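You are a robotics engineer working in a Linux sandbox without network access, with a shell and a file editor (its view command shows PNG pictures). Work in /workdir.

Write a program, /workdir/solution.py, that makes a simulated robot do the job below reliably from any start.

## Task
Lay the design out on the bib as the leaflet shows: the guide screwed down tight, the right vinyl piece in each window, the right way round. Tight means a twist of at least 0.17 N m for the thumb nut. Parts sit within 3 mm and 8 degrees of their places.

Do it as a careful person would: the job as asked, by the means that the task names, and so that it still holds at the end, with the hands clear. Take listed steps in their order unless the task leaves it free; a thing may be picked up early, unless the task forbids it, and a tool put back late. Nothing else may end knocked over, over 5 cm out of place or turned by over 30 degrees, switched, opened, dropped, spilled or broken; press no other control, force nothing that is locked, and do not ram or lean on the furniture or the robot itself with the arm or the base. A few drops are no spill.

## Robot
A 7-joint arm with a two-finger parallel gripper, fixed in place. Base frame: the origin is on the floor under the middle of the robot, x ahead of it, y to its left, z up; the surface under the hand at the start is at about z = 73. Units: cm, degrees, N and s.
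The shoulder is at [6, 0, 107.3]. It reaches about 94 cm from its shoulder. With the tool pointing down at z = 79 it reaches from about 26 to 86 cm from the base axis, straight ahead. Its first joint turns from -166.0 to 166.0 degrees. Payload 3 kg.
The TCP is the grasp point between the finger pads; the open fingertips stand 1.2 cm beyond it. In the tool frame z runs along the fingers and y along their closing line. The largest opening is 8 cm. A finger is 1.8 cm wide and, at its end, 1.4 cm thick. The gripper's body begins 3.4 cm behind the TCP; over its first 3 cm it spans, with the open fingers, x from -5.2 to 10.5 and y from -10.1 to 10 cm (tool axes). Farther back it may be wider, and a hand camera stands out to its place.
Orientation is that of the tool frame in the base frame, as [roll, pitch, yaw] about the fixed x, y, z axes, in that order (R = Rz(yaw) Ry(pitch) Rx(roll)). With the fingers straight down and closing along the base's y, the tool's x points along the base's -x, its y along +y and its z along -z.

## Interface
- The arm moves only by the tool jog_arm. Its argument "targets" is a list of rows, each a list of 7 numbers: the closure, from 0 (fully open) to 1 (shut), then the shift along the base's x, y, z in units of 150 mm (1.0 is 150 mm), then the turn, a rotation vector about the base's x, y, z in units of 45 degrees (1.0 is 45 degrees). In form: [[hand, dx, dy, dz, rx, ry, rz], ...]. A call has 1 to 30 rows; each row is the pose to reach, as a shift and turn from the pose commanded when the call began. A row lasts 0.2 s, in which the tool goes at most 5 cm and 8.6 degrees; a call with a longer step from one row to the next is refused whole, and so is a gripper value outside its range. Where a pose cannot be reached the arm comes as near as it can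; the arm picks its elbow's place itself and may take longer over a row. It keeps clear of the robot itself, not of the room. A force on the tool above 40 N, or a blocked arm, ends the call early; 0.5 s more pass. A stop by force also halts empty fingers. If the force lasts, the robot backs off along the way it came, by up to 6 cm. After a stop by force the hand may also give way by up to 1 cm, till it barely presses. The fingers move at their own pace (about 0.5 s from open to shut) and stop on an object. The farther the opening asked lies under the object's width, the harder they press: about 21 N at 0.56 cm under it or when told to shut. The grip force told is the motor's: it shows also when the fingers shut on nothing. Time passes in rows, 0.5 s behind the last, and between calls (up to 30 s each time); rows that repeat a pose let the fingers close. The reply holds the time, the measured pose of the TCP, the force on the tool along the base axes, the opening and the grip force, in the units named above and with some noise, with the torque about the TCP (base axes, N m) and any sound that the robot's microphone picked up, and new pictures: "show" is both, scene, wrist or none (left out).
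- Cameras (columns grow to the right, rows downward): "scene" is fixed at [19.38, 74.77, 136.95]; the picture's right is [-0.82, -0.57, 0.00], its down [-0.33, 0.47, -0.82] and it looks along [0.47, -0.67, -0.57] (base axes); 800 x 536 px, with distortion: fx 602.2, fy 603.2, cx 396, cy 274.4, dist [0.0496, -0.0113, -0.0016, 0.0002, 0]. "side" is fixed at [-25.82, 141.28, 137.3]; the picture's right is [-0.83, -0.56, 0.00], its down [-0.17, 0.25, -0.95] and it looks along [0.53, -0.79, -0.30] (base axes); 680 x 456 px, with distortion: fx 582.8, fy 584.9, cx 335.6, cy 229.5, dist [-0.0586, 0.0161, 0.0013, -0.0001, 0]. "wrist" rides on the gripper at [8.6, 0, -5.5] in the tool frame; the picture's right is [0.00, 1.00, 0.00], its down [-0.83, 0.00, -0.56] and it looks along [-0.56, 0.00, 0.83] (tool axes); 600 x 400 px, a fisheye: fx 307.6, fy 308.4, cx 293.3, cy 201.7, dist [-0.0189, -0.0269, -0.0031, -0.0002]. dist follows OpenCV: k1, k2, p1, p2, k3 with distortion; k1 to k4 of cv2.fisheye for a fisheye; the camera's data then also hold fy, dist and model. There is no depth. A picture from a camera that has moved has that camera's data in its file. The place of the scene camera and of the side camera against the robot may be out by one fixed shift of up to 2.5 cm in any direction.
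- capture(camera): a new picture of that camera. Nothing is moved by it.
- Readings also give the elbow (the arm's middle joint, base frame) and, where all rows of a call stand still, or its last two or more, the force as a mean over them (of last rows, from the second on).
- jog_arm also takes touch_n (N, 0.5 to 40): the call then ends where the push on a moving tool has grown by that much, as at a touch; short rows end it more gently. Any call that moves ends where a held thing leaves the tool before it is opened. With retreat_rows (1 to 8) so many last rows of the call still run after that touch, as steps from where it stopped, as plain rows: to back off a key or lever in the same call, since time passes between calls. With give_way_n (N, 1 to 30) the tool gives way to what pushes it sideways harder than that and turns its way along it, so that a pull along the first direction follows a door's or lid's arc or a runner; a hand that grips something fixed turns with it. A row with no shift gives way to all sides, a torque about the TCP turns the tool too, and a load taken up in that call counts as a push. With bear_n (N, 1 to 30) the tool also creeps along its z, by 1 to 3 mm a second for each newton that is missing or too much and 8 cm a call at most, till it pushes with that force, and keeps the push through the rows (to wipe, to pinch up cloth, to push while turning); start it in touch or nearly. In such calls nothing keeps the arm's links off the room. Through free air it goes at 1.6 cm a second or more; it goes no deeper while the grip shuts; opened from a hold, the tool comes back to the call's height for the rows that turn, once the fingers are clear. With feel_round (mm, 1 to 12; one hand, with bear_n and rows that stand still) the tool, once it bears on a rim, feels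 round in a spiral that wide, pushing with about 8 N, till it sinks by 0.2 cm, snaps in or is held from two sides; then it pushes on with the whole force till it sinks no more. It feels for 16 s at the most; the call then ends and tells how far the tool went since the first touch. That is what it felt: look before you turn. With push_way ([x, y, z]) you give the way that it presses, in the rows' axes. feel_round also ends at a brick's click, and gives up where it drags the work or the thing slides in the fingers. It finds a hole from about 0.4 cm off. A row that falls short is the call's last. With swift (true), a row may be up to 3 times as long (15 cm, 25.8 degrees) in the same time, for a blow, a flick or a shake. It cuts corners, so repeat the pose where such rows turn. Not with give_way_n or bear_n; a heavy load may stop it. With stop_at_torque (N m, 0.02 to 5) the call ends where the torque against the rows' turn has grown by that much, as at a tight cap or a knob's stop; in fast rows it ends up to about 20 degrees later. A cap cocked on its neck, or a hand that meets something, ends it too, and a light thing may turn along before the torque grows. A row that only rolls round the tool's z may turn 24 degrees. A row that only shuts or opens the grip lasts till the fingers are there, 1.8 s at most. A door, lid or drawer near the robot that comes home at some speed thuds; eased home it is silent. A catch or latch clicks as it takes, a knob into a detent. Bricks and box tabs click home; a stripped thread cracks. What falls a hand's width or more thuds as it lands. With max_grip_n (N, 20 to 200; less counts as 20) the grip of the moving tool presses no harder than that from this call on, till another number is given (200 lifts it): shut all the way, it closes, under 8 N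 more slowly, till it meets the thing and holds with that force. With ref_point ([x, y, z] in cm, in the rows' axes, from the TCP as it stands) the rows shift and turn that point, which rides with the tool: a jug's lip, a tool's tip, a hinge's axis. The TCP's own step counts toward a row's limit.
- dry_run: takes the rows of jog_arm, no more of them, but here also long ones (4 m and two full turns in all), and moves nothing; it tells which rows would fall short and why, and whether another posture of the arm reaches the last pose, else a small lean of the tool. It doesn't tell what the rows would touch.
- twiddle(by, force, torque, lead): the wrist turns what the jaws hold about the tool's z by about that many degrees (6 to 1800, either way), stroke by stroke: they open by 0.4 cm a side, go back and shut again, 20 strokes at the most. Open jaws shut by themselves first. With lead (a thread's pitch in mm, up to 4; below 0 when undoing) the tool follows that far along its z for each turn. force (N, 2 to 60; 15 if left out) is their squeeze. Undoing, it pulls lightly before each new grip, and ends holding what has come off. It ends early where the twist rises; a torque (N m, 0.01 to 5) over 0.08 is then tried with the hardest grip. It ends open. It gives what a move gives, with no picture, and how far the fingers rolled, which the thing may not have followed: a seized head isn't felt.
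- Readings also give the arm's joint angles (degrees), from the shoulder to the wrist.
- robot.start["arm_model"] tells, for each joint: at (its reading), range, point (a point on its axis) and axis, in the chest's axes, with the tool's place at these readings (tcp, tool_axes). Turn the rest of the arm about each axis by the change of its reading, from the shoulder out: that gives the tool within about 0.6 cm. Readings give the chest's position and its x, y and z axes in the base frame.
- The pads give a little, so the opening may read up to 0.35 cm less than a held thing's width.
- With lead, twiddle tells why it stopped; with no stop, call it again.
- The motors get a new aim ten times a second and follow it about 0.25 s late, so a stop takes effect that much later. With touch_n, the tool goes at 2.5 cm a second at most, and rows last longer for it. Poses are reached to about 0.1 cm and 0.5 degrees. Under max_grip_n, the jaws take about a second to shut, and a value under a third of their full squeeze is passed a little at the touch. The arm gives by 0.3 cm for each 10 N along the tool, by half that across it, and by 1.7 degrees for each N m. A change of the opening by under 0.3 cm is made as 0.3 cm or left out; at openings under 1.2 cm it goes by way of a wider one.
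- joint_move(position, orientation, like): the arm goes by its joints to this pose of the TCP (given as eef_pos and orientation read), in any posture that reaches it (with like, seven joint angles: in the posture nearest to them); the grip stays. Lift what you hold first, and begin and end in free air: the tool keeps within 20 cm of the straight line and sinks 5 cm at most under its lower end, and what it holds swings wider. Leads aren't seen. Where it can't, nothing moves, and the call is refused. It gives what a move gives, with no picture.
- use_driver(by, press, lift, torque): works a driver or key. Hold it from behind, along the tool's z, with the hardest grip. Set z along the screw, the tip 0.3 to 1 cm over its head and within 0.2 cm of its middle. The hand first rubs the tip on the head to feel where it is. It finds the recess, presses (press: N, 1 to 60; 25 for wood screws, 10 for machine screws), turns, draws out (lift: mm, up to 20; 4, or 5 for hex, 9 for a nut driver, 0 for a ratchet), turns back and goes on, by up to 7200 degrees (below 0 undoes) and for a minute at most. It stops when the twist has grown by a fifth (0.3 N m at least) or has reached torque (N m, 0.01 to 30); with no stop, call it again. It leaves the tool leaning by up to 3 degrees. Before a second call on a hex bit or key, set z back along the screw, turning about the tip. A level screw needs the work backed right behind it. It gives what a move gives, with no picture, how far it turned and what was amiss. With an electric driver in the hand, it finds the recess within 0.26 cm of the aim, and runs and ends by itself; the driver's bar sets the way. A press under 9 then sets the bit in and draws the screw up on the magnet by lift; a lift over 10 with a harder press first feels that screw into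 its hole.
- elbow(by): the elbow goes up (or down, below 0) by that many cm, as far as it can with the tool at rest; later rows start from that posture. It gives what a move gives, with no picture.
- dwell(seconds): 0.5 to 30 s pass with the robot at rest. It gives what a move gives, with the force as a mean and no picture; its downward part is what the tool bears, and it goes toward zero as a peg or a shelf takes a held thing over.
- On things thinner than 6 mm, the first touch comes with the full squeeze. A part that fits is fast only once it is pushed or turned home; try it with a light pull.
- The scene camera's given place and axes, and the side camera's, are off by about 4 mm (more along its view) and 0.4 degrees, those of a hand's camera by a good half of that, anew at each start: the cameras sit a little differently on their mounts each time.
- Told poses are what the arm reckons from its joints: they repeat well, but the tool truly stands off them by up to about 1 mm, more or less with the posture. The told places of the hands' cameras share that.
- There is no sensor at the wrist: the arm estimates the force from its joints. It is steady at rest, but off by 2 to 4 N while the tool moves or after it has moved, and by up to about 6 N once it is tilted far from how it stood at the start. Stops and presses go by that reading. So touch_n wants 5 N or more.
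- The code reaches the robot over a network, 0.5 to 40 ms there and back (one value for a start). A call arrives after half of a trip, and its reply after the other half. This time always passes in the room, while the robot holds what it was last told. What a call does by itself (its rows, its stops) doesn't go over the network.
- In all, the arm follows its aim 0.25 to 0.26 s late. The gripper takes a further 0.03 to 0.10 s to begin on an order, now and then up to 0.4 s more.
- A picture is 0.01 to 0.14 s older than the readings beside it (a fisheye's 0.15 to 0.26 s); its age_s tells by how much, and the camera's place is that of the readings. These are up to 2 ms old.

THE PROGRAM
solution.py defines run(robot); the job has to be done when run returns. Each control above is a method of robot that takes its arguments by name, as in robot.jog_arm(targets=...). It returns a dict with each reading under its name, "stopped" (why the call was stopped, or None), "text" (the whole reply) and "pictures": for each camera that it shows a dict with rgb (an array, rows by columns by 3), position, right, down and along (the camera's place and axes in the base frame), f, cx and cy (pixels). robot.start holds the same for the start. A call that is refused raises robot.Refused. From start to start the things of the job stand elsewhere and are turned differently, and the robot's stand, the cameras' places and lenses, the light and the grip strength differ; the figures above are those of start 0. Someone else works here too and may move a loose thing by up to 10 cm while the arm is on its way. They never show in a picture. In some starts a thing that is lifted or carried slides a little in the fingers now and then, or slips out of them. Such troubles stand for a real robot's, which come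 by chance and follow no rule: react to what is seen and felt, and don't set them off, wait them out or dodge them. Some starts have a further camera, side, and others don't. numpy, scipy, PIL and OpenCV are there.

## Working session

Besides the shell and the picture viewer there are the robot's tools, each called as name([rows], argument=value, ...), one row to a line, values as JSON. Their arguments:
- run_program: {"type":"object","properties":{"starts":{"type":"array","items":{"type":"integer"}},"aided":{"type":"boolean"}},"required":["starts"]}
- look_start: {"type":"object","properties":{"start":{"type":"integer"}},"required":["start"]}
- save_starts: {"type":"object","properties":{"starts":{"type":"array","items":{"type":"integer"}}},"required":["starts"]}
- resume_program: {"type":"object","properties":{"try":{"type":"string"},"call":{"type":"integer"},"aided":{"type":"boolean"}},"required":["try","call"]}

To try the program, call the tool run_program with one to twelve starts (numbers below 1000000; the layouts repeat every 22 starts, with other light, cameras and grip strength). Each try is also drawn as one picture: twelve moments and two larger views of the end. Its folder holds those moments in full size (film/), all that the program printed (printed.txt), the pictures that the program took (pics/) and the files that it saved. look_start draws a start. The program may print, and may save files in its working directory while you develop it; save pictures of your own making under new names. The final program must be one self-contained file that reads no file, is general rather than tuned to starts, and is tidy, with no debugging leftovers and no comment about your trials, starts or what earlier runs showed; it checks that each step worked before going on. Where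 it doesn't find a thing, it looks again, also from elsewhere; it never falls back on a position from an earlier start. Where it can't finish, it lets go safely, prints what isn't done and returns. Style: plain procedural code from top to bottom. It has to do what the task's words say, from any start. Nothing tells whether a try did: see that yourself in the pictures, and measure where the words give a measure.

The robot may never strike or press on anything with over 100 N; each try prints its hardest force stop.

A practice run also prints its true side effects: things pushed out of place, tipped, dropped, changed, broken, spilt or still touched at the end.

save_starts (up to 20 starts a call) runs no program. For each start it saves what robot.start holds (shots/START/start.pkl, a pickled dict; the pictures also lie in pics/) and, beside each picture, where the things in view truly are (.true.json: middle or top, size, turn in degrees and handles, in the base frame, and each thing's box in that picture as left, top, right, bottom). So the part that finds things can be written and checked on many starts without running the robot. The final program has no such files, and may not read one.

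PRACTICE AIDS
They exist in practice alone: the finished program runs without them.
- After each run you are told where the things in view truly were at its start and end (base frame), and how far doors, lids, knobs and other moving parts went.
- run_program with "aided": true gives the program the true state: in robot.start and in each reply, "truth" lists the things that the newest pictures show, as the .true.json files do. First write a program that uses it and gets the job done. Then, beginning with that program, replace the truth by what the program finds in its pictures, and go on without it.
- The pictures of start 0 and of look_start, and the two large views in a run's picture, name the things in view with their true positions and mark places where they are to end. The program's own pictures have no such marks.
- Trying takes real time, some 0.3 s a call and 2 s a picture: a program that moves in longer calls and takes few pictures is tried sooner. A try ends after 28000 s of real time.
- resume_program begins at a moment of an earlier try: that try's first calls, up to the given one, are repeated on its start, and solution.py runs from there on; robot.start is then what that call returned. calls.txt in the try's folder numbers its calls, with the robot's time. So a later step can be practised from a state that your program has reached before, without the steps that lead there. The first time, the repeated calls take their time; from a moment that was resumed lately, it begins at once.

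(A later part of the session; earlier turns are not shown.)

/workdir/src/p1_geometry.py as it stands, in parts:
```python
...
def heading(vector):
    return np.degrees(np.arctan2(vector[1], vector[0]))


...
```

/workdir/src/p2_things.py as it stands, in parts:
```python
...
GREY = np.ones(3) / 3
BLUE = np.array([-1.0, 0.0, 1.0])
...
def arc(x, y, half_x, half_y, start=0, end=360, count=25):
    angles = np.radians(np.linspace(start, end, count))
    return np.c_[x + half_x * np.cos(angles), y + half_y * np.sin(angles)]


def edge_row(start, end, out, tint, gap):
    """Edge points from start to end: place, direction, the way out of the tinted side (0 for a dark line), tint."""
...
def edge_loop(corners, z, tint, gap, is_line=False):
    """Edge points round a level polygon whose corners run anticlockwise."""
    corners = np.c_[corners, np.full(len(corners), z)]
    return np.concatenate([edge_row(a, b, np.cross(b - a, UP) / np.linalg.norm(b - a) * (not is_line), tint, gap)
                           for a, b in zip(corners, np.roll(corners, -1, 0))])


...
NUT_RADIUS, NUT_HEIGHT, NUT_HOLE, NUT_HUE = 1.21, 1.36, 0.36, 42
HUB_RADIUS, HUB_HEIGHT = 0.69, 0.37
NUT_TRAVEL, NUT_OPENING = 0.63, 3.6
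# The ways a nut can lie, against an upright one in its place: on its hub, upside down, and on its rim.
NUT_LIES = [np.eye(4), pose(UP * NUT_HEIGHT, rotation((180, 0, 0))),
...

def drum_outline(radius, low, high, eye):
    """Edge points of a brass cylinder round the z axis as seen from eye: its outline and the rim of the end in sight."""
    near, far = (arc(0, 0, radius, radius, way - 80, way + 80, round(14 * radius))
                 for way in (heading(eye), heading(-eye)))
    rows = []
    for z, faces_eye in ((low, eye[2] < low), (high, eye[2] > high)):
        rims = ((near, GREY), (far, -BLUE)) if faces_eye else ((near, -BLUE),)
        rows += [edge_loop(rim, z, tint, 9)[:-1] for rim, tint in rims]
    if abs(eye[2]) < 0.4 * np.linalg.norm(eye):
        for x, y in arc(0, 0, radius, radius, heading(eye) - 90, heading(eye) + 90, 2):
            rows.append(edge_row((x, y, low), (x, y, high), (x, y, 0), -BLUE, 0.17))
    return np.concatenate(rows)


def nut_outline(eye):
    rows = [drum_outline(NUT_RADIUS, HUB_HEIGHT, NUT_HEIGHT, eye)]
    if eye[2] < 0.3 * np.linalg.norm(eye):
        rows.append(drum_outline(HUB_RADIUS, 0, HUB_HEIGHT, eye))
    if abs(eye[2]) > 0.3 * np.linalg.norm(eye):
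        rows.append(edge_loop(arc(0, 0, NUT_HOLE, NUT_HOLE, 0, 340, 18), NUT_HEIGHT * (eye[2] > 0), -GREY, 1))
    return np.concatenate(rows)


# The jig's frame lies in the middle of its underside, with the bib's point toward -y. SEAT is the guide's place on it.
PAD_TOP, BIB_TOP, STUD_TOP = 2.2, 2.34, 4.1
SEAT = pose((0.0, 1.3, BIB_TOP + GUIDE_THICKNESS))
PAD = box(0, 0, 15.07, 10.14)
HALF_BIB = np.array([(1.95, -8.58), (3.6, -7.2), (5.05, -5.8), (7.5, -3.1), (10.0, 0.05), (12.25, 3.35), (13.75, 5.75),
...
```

```bash
cd /workdir && python - <<'E'
s=open('src/p2_things.py').read()
a=s.index("def drum_outline"); b=s.index("# The jig's frame lies")
s=s[:a]+'''def nut_outline(eye):
    """The outline of the nut's knurled body, with the rim of the end in sight and, unless it is edge on, the hole."""
    near, far = (arc(0, 0, NUT_RADIUS, NUT_RADIUS, way - 80, way + 80, 17) for way in (heading(eye), heading(-eye)))
    back, front, hole = (HUB_HEIGHT, NUT_HEIGHT, NUT_HEIGHT) if eye[2] > NUT_MIDDLE else (NUT_HEIGHT, HUB_HEIGHT, 0)
    rims = [edge_loop(rim, z, tint, 9)[:-1]
            for rim, z, tint in ((near, back, -BLUE), (near, front, GREY), (far, front, -BLUE))]
    if abs(eye[2] - NUT_MIDDLE) > 0.25 * np.linalg.norm(eye):
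        return np.concatenate(rims + [edge_loop(arc(0, 0, NUT_HOLE, NUT_HOLE, 0, 340, 18), hole, -GREY, 1)])
    sides = arc(0, 0, NUT_RADIUS, NUT_RADIUS, heading(eye) - 90, heading(eye) + 90, 2)
    return np.concatenate(rims + [edge_row((x, y, back), (x, y, front), (x, y, 0), -BLUE, 0.15) for x, y in sides])


'''+s[b:]
s=s.replace("HUB_RADIUS, HUB_HEIGHT = 0.69, 0.37\n","HUB_RADIUS, HUB_HEIGHT = 0.69, 0.37\nNUT_MIDDLE = (HUB_HEIGHT + NUT_HEIGHT) / 2\n")
open('src/p2_things.py','w').write(s)
E
cd dev && python t53.py && python t50.py 046_start2201 17 28 | grep " 90 "
```

```text
upturned
28 [50.8 52.9 77.9 17.2] [0.66 0.73] 0.5
29 [56.  55.5 74.9 16.7] [0.7  0.83] 0.54
30 [77.8 85.3 68.5 17.3] [0.61 0.81] 0.57
31 [53.  61.4  nan 16. ] [0.88 0.98] 0.5
32 [91.8 80.1 60.6 13.4] [0.75 0.94] 0.42
33 [82.2 83.2 71.7 12.3] [0.7  0.75] 0.46
34 [90.3 98.6 59.9 10.3] [0.69 0.9 ] 0.51
35 [64.6 59.2 75.3  9.3] [0.69 0.73] 0.43
36 [36.2 43.6  nan 13.4] [0.85 0.89] 0.43
37 [29.6 29.3 64.  14.7] [0.91 0.89] 0.46
38 [27.  30.5 63.8 14.7] [0.92 0.86] 0.47
rim, hub side
048 18 [105.5 111.6  33.4  14.1] 0.76 hub
048 19 [95.  96.4 43.5 11.8] 0.85 hub
047 18 [105.8  91.7  48.1  13.7] 0.82 hub
047 19 [72.2 71.1 65.3 11.1] 0.88 hub
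046 17 [124.1 123.5  25.2  19.5] 0.8 hub
046 19 [114.5 117.6  17.2  17.9] 0.83 hub
046 21 [110.1 113.5  22.9  14.1] 0.79 hub
046 23 [93.6 91.3 25.  11.5] 0.73 hub
046 26 [85.9 89.  11.9 10.8] 0.7 hub
046 27 [111.5 113.   33.5  19.5] 0.75 hub
046 20 [110.9 108.8  13.8  18.4] 0.9 plain
046 25 [26.7 21.5 18.  11.2] 0.86 plain
046 22 [98.1 96.1 10.6 14.1] 0.87 plain
046 24 [68.3 63.8  9.9 11. ] 0.85 plain
upright
79
[[ 6.9    5.2   40.9   14.4    0.789  0.65   0.365]
 [ 9.54   7.34  44.88  14.9    0.859  0.697  0.48 ]
 [12.9   11.3   48.9   15.4    0.939  0.727  0.581]
 [16.6   16.3   49.7   15.8    0.985  0.758  0.607]
 [38.9   37.8   64.7   18.1    1.     0.768  0.646]]
[[38.9   37.8   64.7   18.1    0.789  0.65   0.484]
 [21.7   20.8   44.8   14.4    0.818  0.721  0.607]
 [19.9   19.4   49.    15.7    0.97   0.713  0.567]
 [18.9   18.8   49.2   16.     1.     0.761  0.593]
 [18.2   17.1   49.1   15.6    0.967  0.694  0.572]
 [16.6   17.    48.8   15.1    0.955  0.752  0.582]]
17 90 score 0.59 [0.49 0.43 0.43 0.52 0.76 0.79 0.48 0.4  0.57 0.53 0.47 0.73 0.4  0.45] centre [ 0.22  0.12 -0.42] axis [ 1.   -0.07 -0.05]
18 90 score 0.41 [0.5  0.49 0.44 0.38 0.93 0.89 0.37 0.39 0.29 0.39 0.93 0.85 0.37 0.38] centre [ 0.07  0.07 -0.1 ] axis [ 0.99 -0.11  0.03]
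19 90 score 0.55 [0.5  0.42 0.34 0.36 0.83 0.83 0.35 0.42 0.5  0.35 0.5  0.76 0.35 0.46] centre [ 0.12 -0.01 -0.16] axis [ 0.99 -0.1   0.01]
20 90 score 0.40 [0.49 0.46 0.45 0.3  0.9  0.89 0.45 0.46 0.55 0.32 0.69 0.69 0.45 0.46] centre [ 0.    0.   -0.18] axis [ 0.99 -0.1   0.  ]
21 90 score 0.63 [0.52 0.49 0.34 0.35 0.83 0.83 0.39 0.43 0.4  0.39 0.65 0.65 0.41 0.42] centre [ 0.19  0.08 -0.3 ] axis [ 1.   -0.07 -0.02]
22 90 score 0.34 [0.4  0.59 0.39 0.51 0.44 0.51 0.48 0.45 0.58 0.39 0.36 0.51 0.33 0.47] centre [-0.25  0.84 -2.14] axis [-0.07  0.   -1.  ]
23 90 score 0.71 [0.48 0.45 0.42 0.36 0.67 0.65 0.44 0.45 0.37 0.37 0.42 0.67 0.35 0.4 ] centre [ 0.25 -0.07  0.18] axis [-1.    0.09  0.01]
24 90 score 0.42 [0.42 0.47 0.55 0.34 0.55 0.5  0.43 0.36 0.33 0.35 0.51 0.5  0.36 0.42] centre [-0.3   0.76 -1.2 ] axis [ 0.97 -0.25  0.03]
25 90 score 0.43 [0.44 0.49 0.49 0.34 0.86 0.86 0.57 0.48 0.44 0.3  0.75 0.52 0.35 0.45] centre [ 0.05 -0.03  0.03] axis [ 1.   -0.1   0.01]
26 90 score 0.57 [0.46 0.41 0.47 0.32 0.45 0.72 0.37 0.29 0.36 0.35 0.52 0.86 0.33 0.31] centre [0.33 0.06 0.19] axis [-0.99  0.11 -0.01]
27 90 score 0.74 [0.46 0.58 0.5  0.58 0.77 0.76 0.76 0.51 0.5  0.47 0.48 0.88 0.88 0.54] centre [ 0.4  -0.02 -0.02] axis [-1.   0.1 -0. ]/workdir/dev/t53.py:16: RuntimeWarning: invalid value encountered in arcsin
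  return np.r_[out, np.degrees(np.arcsin(abs(eye[2]-z)/np.linalg.norm(eye))), np.linalg.norm(eye)].round(1)
```

```bash
cd /workdir && ls && wc -l src/*.py && cat build.sh && cat src/p1_geometry.py src/p2_things.py
```

```text
build.sh
dev
final_043.py
pics
runs
shots
solution.py
src
src_bak_033
src_bak_040
src_bak_042
src_bak_043
start0
trace.txt
  151 src/p1_geometry.py
  177 src/p2_things.py
  102 src/p3_camera.py
  128 src/p4_finders.py
  223 src/p5_motion.py
  416 src/p6_steps.py
 1197 total
#!/bin/sh
cd /workdir
if [ "$1" = final ]; then cat src/p[1-6]_*.py > solution.py; else cat src/p[1-6]_*.py dev/debug.py > solution.py; fi
python -c "import solution"
"""Lays the vinyl design out on the bib: guide on the studs, nuts tight, eight pieces in their windows.

Things are found in the hand camera's pictures by their colours and measured by fitting their outlines.
Units are cm and degrees. A pose is a 4 x 4 matrix, in the base frame unless said otherwise.
"""
from functools import partial
from itertools import combinations, product
from types import SimpleNamespace

import cv2
import numpy as np
from scipy.ndimage import gaussian_filter1d, map_coordinates
from scipy.optimize import least_squares
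from scipy.spatial.transform import Rotation

DESK = 73.0
BARE = 12.0
UP = np.array([0.0, 0.0, 1.0])
DOWN = np.diag([-1.0, 1.0, -1.0])

# The arm: its shoulder, its wrist's place against the tool, and the range of its last joint.
SHOULDER = np.array([6.0, 0.0, 107.3])
WRIST_BACK, WRIST_ASIDE, WRIST_REACH = 21.0, 8.8, 71.3
WIND_MIDDLE, WIND_PLAY = 45.0, 152.0

# The hand, as points in the tool's frame: body and camera, open fingertips, and the two parts of a shut finger.
HULL = np.array([*product((-3.3, -1.1, 1.1, 3.3), np.linspace(-10.2, 10.2, 11), (-3.6, -9.0))]
                + [(x, y, z) for x, z in ((6.0, -6.0), (8.2, -3.4), (10.6, -4.8), (10.6, -8.0)) for y in (-1.8, 1.8)]
                + [(-5.2, -2, -5), (-5.2, 2, -5)])
FINGERTIPS = np.array([(0.0, -5.4, 1.2), (0.0, 0.0, 1.2), (0.0, 5.4, 1.2)])
FINGER = [np.array([(x, y, z) for x in (-1.1, 1.1) for y, z in corners])
          for corners in (((-0.08, 1.3), (1.55, 1.3), (1.7, -0.7), (-0.08, -0.7)),
                          ((0.6, -0.4), (1.8, -0.2), (2.9, -2), (2.9, -3.7), (0.6, -3.7)))]


class Trouble(Exception):
    """A step that did not work."""


# ---------------------------------------------------------------- poses

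def pose(place, turn=np.eye(3)):
    matrix = np.eye(4)
    matrix[:3, :3], matrix[:3, 3] = turn, place
    return matrix


def rotation(vector):
    return Rotation.from_rotvec(vector, degrees=True).as_matrix()


def turn_between(a, b):
    """Rotation vector, in base axes, that takes pose a to pose b."""
    return Rotation.from_matrix(b[:3, :3] @ a[:3, :3].T).as_rotvec(degrees=True)


def flat(x, y, z, yaw=0.0):
    return pose((x, y, z), rotation(UP * yaw))


def shifted(matrix, by):
    return pose(matrix[:3, 3] + by, matrix[:3, :3])


def nudged(matrix, change):
    """The pose, shifted by the first three numbers and turned in its place by the last three."""
    return pose(matrix[:3, 3] + change[:3], rotation(change[3:]) @ matrix[:3, :3])


def carried(matrix, points):
    return np.asarray(points, float) @ matrix[:3, :3].T + matrix[:3, 3]


def inverse(matrix):
    return np.linalg.inv(matrix)


def heading(vector):
    return np.degrees(np.arctan2(vector[1], vector[0]))


def wrapped(angle):
    return (angle + 180.0) % 360.0 - 180.0


def sine(angle):
    return abs(np.sin(np.radians(angle)))


def slope(matrix):
    return np.degrees(np.arccos(min(1.0, abs(matrix[2, 2]))))


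def is_upright(matrix):
    return matrix[2, 2] > 0.7


def levelled(matrix):
    """The pose with its x level, lying squarely on the side that it nearly lies on."""
    roll = 90 * round(heading((matrix[2, 2], matrix[2, 1])) / 90)
    return pose(matrix[:3, 3], rotation(UP * heading(matrix[:3, 0])) @ rotation((roll, 0, 0)))


def apart(a, b):
    return np.linalg.norm(a[:2, 3] - b[:2, 3])


def hand(yaw, pitch=0.0):
    """Fingers down, turned by yaw, then pitched about their closing line (above 0 lowers the camera)."""
    return rotation(UP * yaw) @ rotation((0.0, -pitch, 0.0)) @ DOWN


def outward(place):
    way = (place - SHOULDER) * (1, 1, 0)
    return way / np.linalg.norm(way)


def lean_and_yaw(tool):
    """The tool's lean (a rotation vector) and its yaw, counted the way that the last joint is wound."""
    axis = np.cross(-UP, tool[:3, 2])
    lean = axis / max(np.linalg.norm(axis), 1e-9) * slope(tool)
    middle = heading(outward(tool[:3, 3])) + WIND_MIDDLE
    return lean, middle + wrapped(heading(-rotation(-lean) @ tool[:3, 0]) - middle)


def stretch(tool):
    """How far the wrist would be beyond its reach, and how far the last joint is from its middle."""
    along = tool[:3, 2]
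    flange = tool[:3, 3] - WRIST_BACK * along - SHOULDER
    aside = flange - (flange @ along) * along
    wind = np.degrees(np.arctan2(np.cross(aside, tool[:3, 0]) @ along, -aside @ tool[:3, 0]))
    return np.hypot(np.linalg.norm(aside) - WRIST_ASIDE, flange @ along) - WRIST_REACH, abs(wrapped(wind - WIND_MIDDLE))


def within_reach(tool):
    """The pose, drawn toward the robot as far as is needed."""
    while stretch(tool)[0] > 0:
        tool = shifted(tool, -outward(tool[:3, 3]) * (stretch(tool)[0] + 0.05))
    return tool


def route(start, goal, step=4.5, turn=8.0):
    """Poses from start to goal that ease in and out and keep the last joint within its range."""
    (lean0, yaw0), (lean1, yaw1) = lean_and_yaw(start), lean_and_yaw(goal)
    way = goal[:3, 3] - start[:3, 3]
    angle = np.hypot(np.linalg.norm(lean1 - lean0), yaw1 - yaw0)
    count = int(np.ceil(max(np.linalg.norm(way) / step, angle / turn, 1e-6)))
    speeds = np.r_[0.3, 0.7, np.ones(count - 2), 0.7, 0.3] if count > 2 else np.ones(count)
    return [within_reach(pose(start[:3, 3] + way * part,
                              rotation(lean0 + (lean1 - lean0) * part) @ hand(yaw0 + (yaw1 - yaw0) * part)))
            for part in np.cumsum(speeds[:-1]) / speeds.sum()] + [goal]


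# ---------------------------------------------------------------- outlines

# Tints: weights of red, green and blue by which an edge is told.
GREY = np.ones(3) / 3
BLUE = np.array([-1.0, 0.0, 1.0])


def hue_tint(hue):
    """Weights of red, green and blue that tell a patch of this hue from a lighter grey."""
    return np.cos(np.radians(hue - np.array([0, 120, 240]))) - GREY


def box(x, y, half_x, half_y):
    return (x, y) + np.array([(-half_x, -half_y), (half_x, -half_y), (half_x, half_y), (-half_x, half_y)])


def arc(x, y, half_x, half_y, start=0, end=360, count=25):
    angles = np.radians(np.linspace(start, end, count))
    return np.c_[x + half_x * np.cos(angles), y + half_y * np.sin(angles)]


def edge_row(start, end, out, tint, gap):
    """Edge points from start to end: place, direction, the way out of the tinted side (0 for a dark line), tint."""
    start, end = np.array(start, float), np.array(end, float)
    length = np.linalg.norm(end - start)
    count = max(1, round(length / gap))
    return np.array([(start + (end - start) * (k + 0.7) / (count + 0.4), (end - start) / length, out, tint)
                     for k in range(count)])


def edge_loop(corners, z, tint, gap, is_line=False):
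    """Edge points round a level polygon whose corners run anticlockwise."""
    corners = np.c_[corners, np.full(len(corners), z)]
    return np.concatenate([edge_row(a, b, np.cross(b - a, UP) / np.linalg.norm(b - a) * (not is_line), tint, gap)
                           for a, b in zip(corners, np.roll(corners, -1, 0))])


def silhouette(block, eye, tint, gap):
    """Edge points along the outline of a block (two opposite corners) as seen from eye."""
    axes, rows = np.eye(3), []
    for along, a, b in ((0, 1, 2), (1, 2, 0), (2, 0, 1)):
        for end_a, end_b in ((0, 0), (0, 1), (1, 0), (1, 1)):
            corner = block[0, along] * axes[along] + block[end_a, a] * axes[a] + block[end_b, b] * axes[b]
            faces = (2 * end_a - 1) * axes[a], (2 * end_b - 1) * axes[b]
            length = block[1, along] - block[0, along]
            if length > 0.3 and (faces[0] @ (eye - corner) > 0) != (faces[1] @ (eye - corner) > 0):
                rows.append(edge_row(corner, corner + length * axes[along], sum(faces), tint, gap))
    return np.concatenate(rows)


def behind(block, eye, points, margin):
    """Which points a block, grown by margin, hides from eye."""
    times = (block[:, None] + np.array([-margin, margin])[:, None, None] - eye) / (points - eye + 1e-9)
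    return times.min(0).max(1) < np.minimum(times.max(0).min(1), 1)


# ---------------------------------------------------------------- the things, each in its own frame

# The guide's frame lies on its top face, with the knob toward +y. WINDOWS is the leaflet's design, in its order.
WINDOWS = {'L': (-7.2, 1.9), 'U': (-3.6, 1.9), 'C': (0.0, 1.9), 'K': (3.6, 1.9), 'Y': (7.2, 1.9),
           'flower': (-3.6, -3.1), 'heart': (0.0, -4.3), 'diamond': (3.6, -3.1)}
HOLES = [(-10.2, -5.8), (10.2, -5.8)]
KNOB, KNOB_TOP, GUIDE_THICKNESS = np.array([0.0, 6.8, 0.0]), 2.72, 0.4
GUIDE_LINES = [box(x, y, 1.63, 2.03) for x, y in WINDOWS.values()] + [box(0, 0.1, 11.35, 7.45)]
GUIDE_EDGES = np.concatenate([edge_loop(line, 0, GREY, 0.6, is_line=True) for line in GUIDE_LINES])


def guide_outline(eye):
    return GUIDE_EDGES


# A piece's frame lies under the middle of its film, with the upright tab toward +y.
GLYPH_TOP = 0.12
FILM = np.array([(-1.51, -1.91, 0.04), (1.51, 1.91, 0.1)])
TAB_FOOT = np.array([(-0.89, 1.29, 0.11), (0.89, 1.79, 0.13)])
TAB = np.array([(-0.88, 1.67, 0.12), (0.88, 1.79, 2.0)])
TAB_HUE = 205
# Per piece: hue, saturation, and strokes as (pen radius, points); a pen radius of 0 fills a polygon.
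GLYPHS = {
    'L': (0, 0.7, [(0.28, [(-0.6, 0.87), (-0.6, -1.29), (0.77, -1.29)])]),
    'U': (25, 0.8, [(0.29, [(-0.8, 0.88), *arc(0, -0.48, 0.8, 0.81, 180, 360), (0.8, 0.88)])]),
    'C': (44, 0.7, [(0.29, arc(0.11, -0.2, 0.95, 1.08, 50, 310))]),
    'K': (135, 0.55, [(0.29, [(-0.69, 0.88), (-0.69, -1.28)]), (0.29, [(0.69, 0.88), (-0.69, -0.5)]),
                      (0.29, [(-0.21, 0.0), (0.78, -1.28)])]),
    'Y': (225, 0.6, [(0.29, [(-0.78, 0.88), (0, -0.3), (0.78, 0.88)]), (0.29, [(0, -0.3), (0, -1.28)])]),
    'flower': (271, 0.5, [(0.48, [petal, (0, -0.2)]) for petal in arc(0, -0.2, 0.84, 0.84, 45, 333, 5)]),
    'heart': (336, 0.45, [(0, [(0, -1.32), *arc(0.58, 0.09, 0.6, 0.6, -47, 164),
                               *arc(-0.58, 0.09, 0.6, 0.6, 16, 227)])]),
    'diamond': (180, 0.6, [(0, [(0, 1.22), (-1.08, -0.2), (0, -1.62), (1.08, -0.2)])]),
}


def glyph_mask(name, grain):
    """The glyph on a square 6 cm wide (rows along y, columns along x)."""
    mask = np.zeros((round(6 / grain) + 1,) * 2, np.uint8)
    for radius, points in GLYPHS[name][2]:
        points = np.rint((np.array(points) + 3) / grain).astype(np.int32)
        if radius:
            cv2.polylines(mask, [points], False, 1, round(2 * radius / grain))
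        else:
            cv2.fillPoly(mask, [points], 1)
    return mask


def glyph_edges(name, grain=0.005):
    mask, edges = glyph_mask(name, grain), []
    for contour in cv2.findContours(mask, cv2.RETR_LIST, cv2.CHAIN_APPROX_NONE)[0]:
        line = np.c_[contour[:, 0] * grain - 3, np.full(len(contour), GLYPH_TOP)]
        for back, point, ahead in zip(*(np.roll(line, k, 0)[::24] for k in (20, 0, -20))):
            way = (ahead - back) / (np.linalg.norm(ahead - back) + 1e-9)
            if len(line) > 100 and np.linalg.norm(np.cross(point - back, way)) < 0.025:
                edges.append((point, way, np.cross(UP, way), hue_tint(GLYPHS[name][0])))
    return np.array(edges)


GLYPH_EDGES = {name: glyph_edges(name) for name in GLYPHS}


def beside_tab(edges, eye):
    return edges[~behind(TAB, eye, edges[:, 0], 0.06)]


def tab_outline(eye):
    foot, tab = silhouette(TAB_FOOT, eye, hue_tint(TAB_HUE), 0.15), silhouette(TAB, eye, hue_tint(TAB_HUE), 0.2)
    return np.concatenate([beside_tab(foot, eye), tab[tab[:, 0, 2] > 0.7]])


def piece_outline(name, eye):
    film = silhouette(FILM, eye, 1.5 * GREY, 0.3)
    return np.concatenate([beside_tab(GLYPH_EDGES[name], eye), tab_outline(eye), beside_tab(film, eye)])


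# A nut's frame lies under the middle of its hub. Set on its stud, it stands NUT_TRAVEL over the guide.
NUT_RADIUS, NUT_HEIGHT, NUT_HOLE, NUT_HUE = 1.21, 1.36, 0.36, 42
HUB_RADIUS, HUB_HEIGHT = 0.69, 0.37
NUT_MIDDLE = (HUB_HEIGHT + NUT_HEIGHT) / 2
NUT_TRAVEL, NUT_OPENING = 0.63, 3.6
# The ways a nut can lie, against an upright one in its place: on its hub, upside down, and on its rim.
NUT_LIES = [np.eye(4), pose(UP * NUT_HEIGHT, rotation((180, 0, 0))),
            *(flat(0, 0, 0, yaw) @ pose((0, 0.8, NUT_RADIUS), rotation((90, 0, 0))) for yaw in range(0, 360, 30))]


def nut_outline(eye):
    """The outline of the nut's knurled body, with the rim of the end in sight and, unless it is edge on, the hole."""
    near, far = (arc(0, 0, NUT_RADIUS, NUT_RADIUS, way - 80, way + 80, 17) for way in (heading(eye), heading(-eye)))
    back, front, hole = (HUB_HEIGHT, NUT_HEIGHT, NUT_HEIGHT) if eye[2] > NUT_MIDDLE else (NUT_HEIGHT, HUB_HEIGHT, 0)
    rims = [edge_loop(rim, z, tint, 9)[:-1]
            for rim, z, tint in ((near, back, -BLUE), (near, front, GREY), (far, front, -BLUE))]
    if abs(eye[2] - NUT_MIDDLE) > 0.25 * np.linalg.norm(eye):
        return np.concatenate(rims + [edge_loop(arc(0, 0, NUT_HOLE, NUT_HOLE, 0, 340, 18), hole, -GREY, 1)])
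    sides = arc(0, 0, NUT_RADIUS, NUT_RADIUS, heading(eye) - 90, heading(eye) + 90, 2)
    return np.concatenate(rims + [edge_row((x, y, back), (x, y, front), (x, y, 0), -BLUE, 0.15) for x, y in sides])


# The jig's frame lies in the middle of its underside, with the bib's point toward -y. SEAT is the guide's place on it.
PAD_TOP, BIB_TOP, STUD_TOP = 2.2, 2.34, 4.1
SEAT = pose((0.0, 1.3, BIB_TOP + GUIDE_THICKNESS))
PAD = box(0, 0, 15.07, 10.14)
HALF_BIB = np.array([(1.95, -8.58), (3.6, -7.2), (5.05, -5.8), (7.5, -3.1), (10.0, 0.05), (12.25, 3.35), (13.75, 5.75),
                     (12.9, 8.8), (11.0, 8.8), (8.0, 8.12), (5.0, 7.58), (1.5, 7.18)])
BIB = np.concatenate([HALF_BIB, HALF_BIB[::-1] * (-1, 1)])
CORNER_TAPE = np.array([(13.64, 5.87), (14.66, 8.69), (13.53, 9.1), (12.51, 6.28)])
TAPES = [box(0, -8.8, 1.7, 0.6), CORNER_TAPE, CORNER_TAPE[::-1] * (-1, 1)]
BIB_EDGES = edge_loop(BIB, BIB_TOP - 0.05, GREY - BLUE, 0.8)
JIG_EDGES = np.concatenate([edge_loop(PAD, PAD_TOP, BLUE, 1.0),
                            *(edge_loop(tape, BIB_TOP, BLUE, 0.4) for tape in TAPES),
                            BIB_EDGES[(BIB_EDGES[:, 0, 1] > -8.3) & (abs(BIB_EDGES[:, 0, 0]) < 12.7)]])


def jig_outline(eye):
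    return JIG_EDGES


# The leaflet's frame lies on its foot line, with x up its leaning face and z out of it.
LEAFLET_WIDTH, LEAFLET_TURN = 42.0, rotation((0, -62.5, 0))
```

```bash
cd /workdir && cat src/p3_camera.py src/p4_finders.py
```

```text
# ---------------------------------------------------------------- the hand camera

def pixels(view, points):
    """Where points, given in the camera's frame, lie in the picture."""
    x, y, z = np.moveaxis(points, -1, 0)
    off_axis = np.hypot(x, y) + 1e-9
    angle = np.minimum(np.arctan2(off_axis, z), 1.3)
    scale = angle * np.polyval([*view.dist[::-1], 1.0], angle ** 2) / off_axis
    return np.stack([x * scale, y * scale], -1) * view.focal + view.centre


def make_view(picture, tool, opening, mount, white):
    """A picture with even colours, the tool's pose, and a mask of what the hand leaves in sight."""
    view = SimpleNamespace(rgb=picture['rgb'].astype(np.float32) / white, tool=tool, dist=list(picture['dist'])[:4],
                           focal=np.array([picture['f'], picture['fy']]),
                           centre=np.array([picture['cx'], picture['cy']]))
    sight = np.zeros(view.rgb.shape[:2], np.uint8)
    cv2.circle(sight, tuple(view.centre.astype(int)), int(0.99 * view.focal[0]), 1, -1)
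    sight[:2] = sight[-2:] = sight[:, :2] = sight[:, -2:] = 0
    view.sight = sight
    for side in (-1, 1):
        for part in FINGER:
            hide(view, carried(inverse(mount), (part + (0, opening / 2, 0)) * (1, side, 1)))
    for y in range(-12, 12, 2):
        hide(view, carried(inverse(mount), [(x, y + w, -3.5) for x in (-9, 2.3) for w in (0, 2)]))
    return view


def hide(view, points):
    cv2.fillConvexPoly(view.sight, cv2.convexHull(np.rint(pixels(view, points)).astype(np.int32)), 0)


def in_sight(view, places):
    return map_coordinates(view.sight, [places[..., 1], places[..., 0]], order=0) > 0


def from_above(view, camera, corner, size, grain):
    """The level patch with this corner as seen from above (rows along y, columns along x), and its mask."""
    xs, ys = np.meshgrid(*(np.arange(round(length / grain)) * grain for length in size))
    points = carried(inverse(camera), np.stack([xs, ys, 0 * xs], -1) + corner)
    places = pixels(view, points).astype(np.float32)
    return (cv2.remap(view.rgb, places, None, cv2.INTER_LINEAR),
            cv2.remap(view.sight, places, None, cv2.INTER_NEAREST))


# ---------------------------------------------------------------- fitting outlines to pictures

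def find_edges(view, placed, edges, span):
    """Looks across each edge point, up to span pixels; gives the places found, their normals and weights."""
    points, ways, outs, tints = edges.transpose(1, 0, 2)
    at, ahead, beside = (pixels(view, carried(placed, points + 0.02 * step)) for step in (0, ways, outs))
    along = (ahead - at) / (np.linalg.norm(ahead - at, axis=1, keepdims=True) + 1e-9)
    across = along[:, ::-1] * (1, -1)
    across *= np.where(((beside - at) * across).sum(1, keepdims=True) < 0, -1, 1)
    steps = np.arange(-span - 4, span + 4.1, 0.5)
    grid = at[:, None] + steps[:, None] * across[:, None]
    strip = sum(cv2.remap(view.rgb, (grid + k * along[:, None]).astype(np.float32), None, cv2.INTER_LINEAR,
                          borderMode=cv2.BORDER_REPLICATE) for k in (-1.2, 0, 1.2))
    strip = strip / (strip.mean((1, 2), keepdims=True) + 30)
    rise, bend = gaussian_filter1d(strip, 2.0, 1, order=1), gaussian_filter1d(strip.mean(2), 2.4, 1, order=2)
    border = np.maximum(-6 * (rise * tints[:, None]).sum(2), 2.5 * abs(rise.mean(2)))
    response = np.where(outs.any(1)[:, None], border, 12 * bend)[:, 7:-7]
    steps, before, peaks, after = steps[8:-8], response[:, :-2], response[:, 1:-1], response[:, 2:]
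    peaks = peaks * (peaks >= np.maximum(before, after))
    best = np.argmax(peaks * (1 - 0.4 * (steps / span) ** 2), 1)
    before, peak, after = (part[np.arange(len(edges)), best] for part in (before, peaks, after))
    between = np.clip((before - after) / (before - 2 * peak + after - 1e-9), -1, 1)
    found = at + across * (steps[best] + 0.25 * between)[:, None]
    seen = in_sight(view, at - 2 * across) & in_sight(view, at + 2 * across) & in_sight(view, found)
    return found, across, seen * np.clip((peak - 0.02) / 0.1, 0, 1), seen


def fit(outline, guess, shots, spread, spans):
    """Refines a thing's pose on shots (view, camera pose); spread is the doubt in the guess along and about x, y, z.

    Gives the pose and the share of the outline in sight that lies on an edge.
    """
    change, spread = np.zeros(6), np.array(spread, float)
    for span in spans:
        found = []
        for view, camera in shots:
            placed = inverse(camera) @ nudged(guess, change)
            edges = outline(inverse(placed)[:3, 3])
            found.append((view, inverse(camera), edges[:, 0], *find_edges(view, placed, edges, span)))
        weights, seen = (np.concatenate([part[k] for part in found]) for k in (5, 6))

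        def misses(trial):
            thing = nudged(guess, trial)
            return np.concatenate([((pixels(view, carried(back @ thing, points)) - places) * across).sum(1)
                                   for view, back, points, places, across, _, _ in found])
        miss = misses(change)
        slopes = np.stack([(misses(change + 1e-3 * unit) - miss) / 1e-3 for unit in np.eye(6)], 1)
        step = np.zeros(6)
        for scale in max(0.5, span / 5) * np.array([3, 2, 1, 1, 1]):
            trust = weights / (1 + ((miss + slopes @ step) / scale) ** 2) / scale ** 2
            normal = slopes.T * trust @ slopes + np.diag(spread ** -2)
            step = -np.linalg.solve(normal, slopes.T * trust @ miss + change / spread ** 2)
        change = change + step
    hits = np.minimum(2 * weights, 1) * (abs(miss + slopes @ step) < 1.0)
    return nudged(guess, change), hits.sum() / max(seen.sum(), 0.15 * len(seen))


# ---------------------------------------------------------------- finding things in a picture

def painted(polygons, half, grain):
    """A square mask round the origin with the polygons filled."""
    mask = np.zeros((2 * round(half / grain) + 1,) * 2, np.uint8)
    for polygon in polygons:
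        cv2.fillPoly(mask, [np.rint((polygon / grain + len(mask) // 2) * 16).astype(np.int32)], 1, shift=4)
    return mask > 0


def contrast(inside, outside):
    """Weights that give a picture's mean over one mask less its mean over the other."""
    return inside / inside.sum() - outside / outside.sum()


def blueness(rgb, middle, width):
    return np.tanh((rgb @ BLUE / (rgb.sum(2) + 10) - middle) / width) / 2


def likeness(rgb, hue, saturation):
    hsv = cv2.cvtColor(rgb, cv2.COLOR_RGB2HSV)
    return np.exp(-(wrapped(hsv[..., 0] - hue) / 14) ** 2) * np.clip(2 * hsv[..., 1] / saturation - 0.5, 0, 1)


def guide_look(grain=0.3):
    windows = painted([box(x, y, 1.45, 1.85) for x, y in WINDOWS.values()], 15.5, grain)
    plate, ground = (painted([box(0, 0.1, 11.55 + more, 7.65 + more)], 15.5, grain) for more in (0, 1))
    body = np.array([*product(np.linspace(-11.7, 11.7, 9), np.linspace(-7.7, 7.9, 6), [-GUIDE_THICKNESS])])
    board = plate & ~windows
    return SimpleNamespace(outline=guide_outline, top=0.0, grain=grain, turn=4,
                           rest=GUIDE_THICKNESS, distance=22, grip=KNOB, width=2.5, body=body,
                           layers=lambda rgb: [blueness(rgb, -0.06, 0.05)],
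                           pattern=[(contrast(windows, board) + contrast(ground & ~plate, board)) / 2])


def jig_look(grain=0.3):
    pad, bib, tapes, base = (painted(shapes, 20, grain) for shapes in ([PAD], [BIB], TAPES, [box(0, 0, 15.6, 10.6)]))
    return SimpleNamespace(outline=jig_outline, top=PAD_TOP, grain=grain, turn=4, rest=0.0, distance=24,
                           layers=lambda rgb: [blueness(rgb, 0.01, 0.04)],
                           pattern=[0.7 * contrast(pad & ~bib, bib & ~tapes) + 0.3 * contrast(tapes, base & ~pad)])


def nut_look(grain=0.12):
    hole, top, side, ground = (painted([arc(0, 0, radius, radius)], 2.8, grain) for radius in (0.4, 1.1, 1.7, 2.6))
    body = np.array([(x, y, z) for radius, z in ((HUB_RADIUS, 0), (1.3, HUB_HEIGHT), (1.3, NUT_HEIGHT))
                     for x, y in arc(0, 0, radius, radius)])
    return SimpleNamespace(outline=nut_outline, top=NUT_HEIGHT, grain=grain, turn=360,
                           rest=0.0, distance=18, grip=0.8 * UP, width=2 * NUT_RADIUS, body=body,
                           layers=lambda rgb: [likeness(rgb, NUT_HUE, 1.2)],
                           pattern=[contrast(top & ~hole, ground & ~side)])


def piece_look(name, grain=0.12):
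    size = 2 * round(3 / grain) + 1
    glyph = cv2.resize(glyph_mask(name, 0.01).astype(np.float32), (size, size), interpolation=cv2.INTER_AREA)
    film, foot, far_end = (painted([area], 3, grain)
                           for area in (box(0, -0.4, 1.9, 1.9), box(0, 1.54, 0.85, 0.22), box(0, -2.0, 1.5, 0.4)))
    return SimpleNamespace(outline=partial(piece_outline, name), top=GLYPH_TOP, grain=grain, turn=10,
                           rest=0.0, distance=18, grip=np.array([0, TAB[:, 1].mean(), 0.85]), width=0.0,
                           body=np.array([*product((-1.55, 1.55), (-1.95, 1.95), [0]), *product(*TAB.T)]),
                           layers=lambda rgb: [likeness(rgb, *GLYPHS[name][:2]), likeness(rgb, TAB_HUE, 0.6)],
                           pattern=[0.75 * contrast(glyph, film * (1 - glyph)), 0.25 * contrast(foot, far_end)])


# Per thing: its outline; the pattern that a picture's layers show at height top, tried every turn degrees; the height
# of its frame at rest; the distance to look from; and, if it is carried, its grip's place and width and its body.
LOOKS = {'guide': guide_look(), 'jig': jig_look(), 'nut': nut_look(), **{name: piece_look(name) for name in GLYPHS}}


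def matches(name, view, camera, z, middle, radius):
    """Places round middle, at height z, where a picture looks like the thing, as (score, pose), the best first."""
    look = LOOKS[name]
    size = len(look.pattern[0])
    half = round(radius / look.grain) * look.grain
    corner = np.r_[middle[:2] - half, z]
    border = size // 2 * look.grain
    rgb, sight = from_above(view, camera, corner + (-border, -border, look.top), (2 * (half + border),) * 2, look.grain)
    layers = [(layer * sight).astype(np.float32) for layer in look.layers(rgb)]
    scores = []
    for yaw in range(0, 360, look.turn):
        turn = cv2.getRotationMatrix2D((size // 2, size // 2), -yaw, 1)
        turned = [cv2.warpAffine(part.astype(np.float32), turn, (size, size)) for part in look.pattern]
        scores.append(sum(cv2.matchTemplate(layer, part, cv2.TM_CCORR) for layer, part in zip(layers, turned)))
    yaws, best = np.argmax(scores, 0) * look.turn, np.max(scores, 0)
    found = []
    while best.max() > 0.3 and len(found) < 3:
        row, column = np.unravel_index(best.argmax(), best.shape)
        found.append((best.max(), flat(*corner + np.array([column, row, 0]) * look.grain, yaws[row, column])))
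        cv2.circle(best, (int(column), int(row)), size // 2, 0, -1)
    return found


def resembles(name, thing, shot, grain=0.05):
    """Whether the picture has this piece's glyph and tab, each in its colour, where the pose puts them."""
    view, camera = shot[0], inverse(thing) @ shot[1]
    glyph, corner = glyph_mask(name, grain), np.array([-3, -3, GLYPH_TOP])
    rgb, sight = from_above(view, camera, corner, (len(glyph) * grain,) * 2, grain)
    film, foot = (painted([area], 3, grain) & (sight > 0)
                  for area in (box(0, -0.3, 1.45, 1.5), box(0, 1.52, 0.7, 0.15)))
    rows, columns = np.nonzero(film)
    film[rows, columns] = ~behind(TAB, camera[:3, 3], np.c_[columns, rows, 0 * rows] * grain + corner, 0.06)
    if film.sum() < 1000 or not foot.any() or likeness(rgb, TAB_HUE, 0.6)[foot].mean() < 0.4:
        return False
    colour = likeness(rgb, *GLYPHS[name][:2])[film]
    return colour.std() > 0.1 and glyph[film].any() and np.corrcoef(colour, glyph[film])[0, 1] > 0.74


def find_leaflet(shots, grain=0.3):
    """The leaflet's pose, from the leaning plane on which the pictures' print agrees best."""
    def mean(image):
        return cv2.blur(image, (11, 11))
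    ys = [camera[1, 3] for _, camera in shots]
    corner, size = np.array([2, min(ys) - 15, 0]), (16, max(ys) - min(ys) + 30)
    trials = []
    for x in np.arange(68, 100, 0.2):
        plane, details, sights = pose((x, 0, DESK), LEAFLET_TURN), [], []
        for view, camera in shots:
            rgb, sight = from_above(view, inverse(plane) @ camera, corner, size, grain)
            sights.append(cv2.erode(sight, np.ones((7, 3))))
            details.append(gaussian_filter1d(cv2.blur(np.log(rgb.mean(2) + 10), (3, 1)), 1.2, 0, order=1) * sights[-1])
        agree = [mean(a * b) > 0.35 * (mean(a * a) + mean(b * b)) + 0.0003 for a, b in combinations(details, 2)]
        busy = (np.abs(details) > 0.02).sum((0, 2)) / (np.sum(sights, (0, 2)) + 20)
        trials.append((np.any(agree, 0).sum() * grain ** 2, x, busy))
    area, x, busy = max(trials, key=lambda trial: trial[0])
    y = corner[1] + grain * np.argmax(np.convolve(busy, np.ones(round((LEAFLET_WIDTH + 1) / grain)), 'same'))
    return pose((x, y, DESK), LEAFLET_TURN) if area > 45 else None
```

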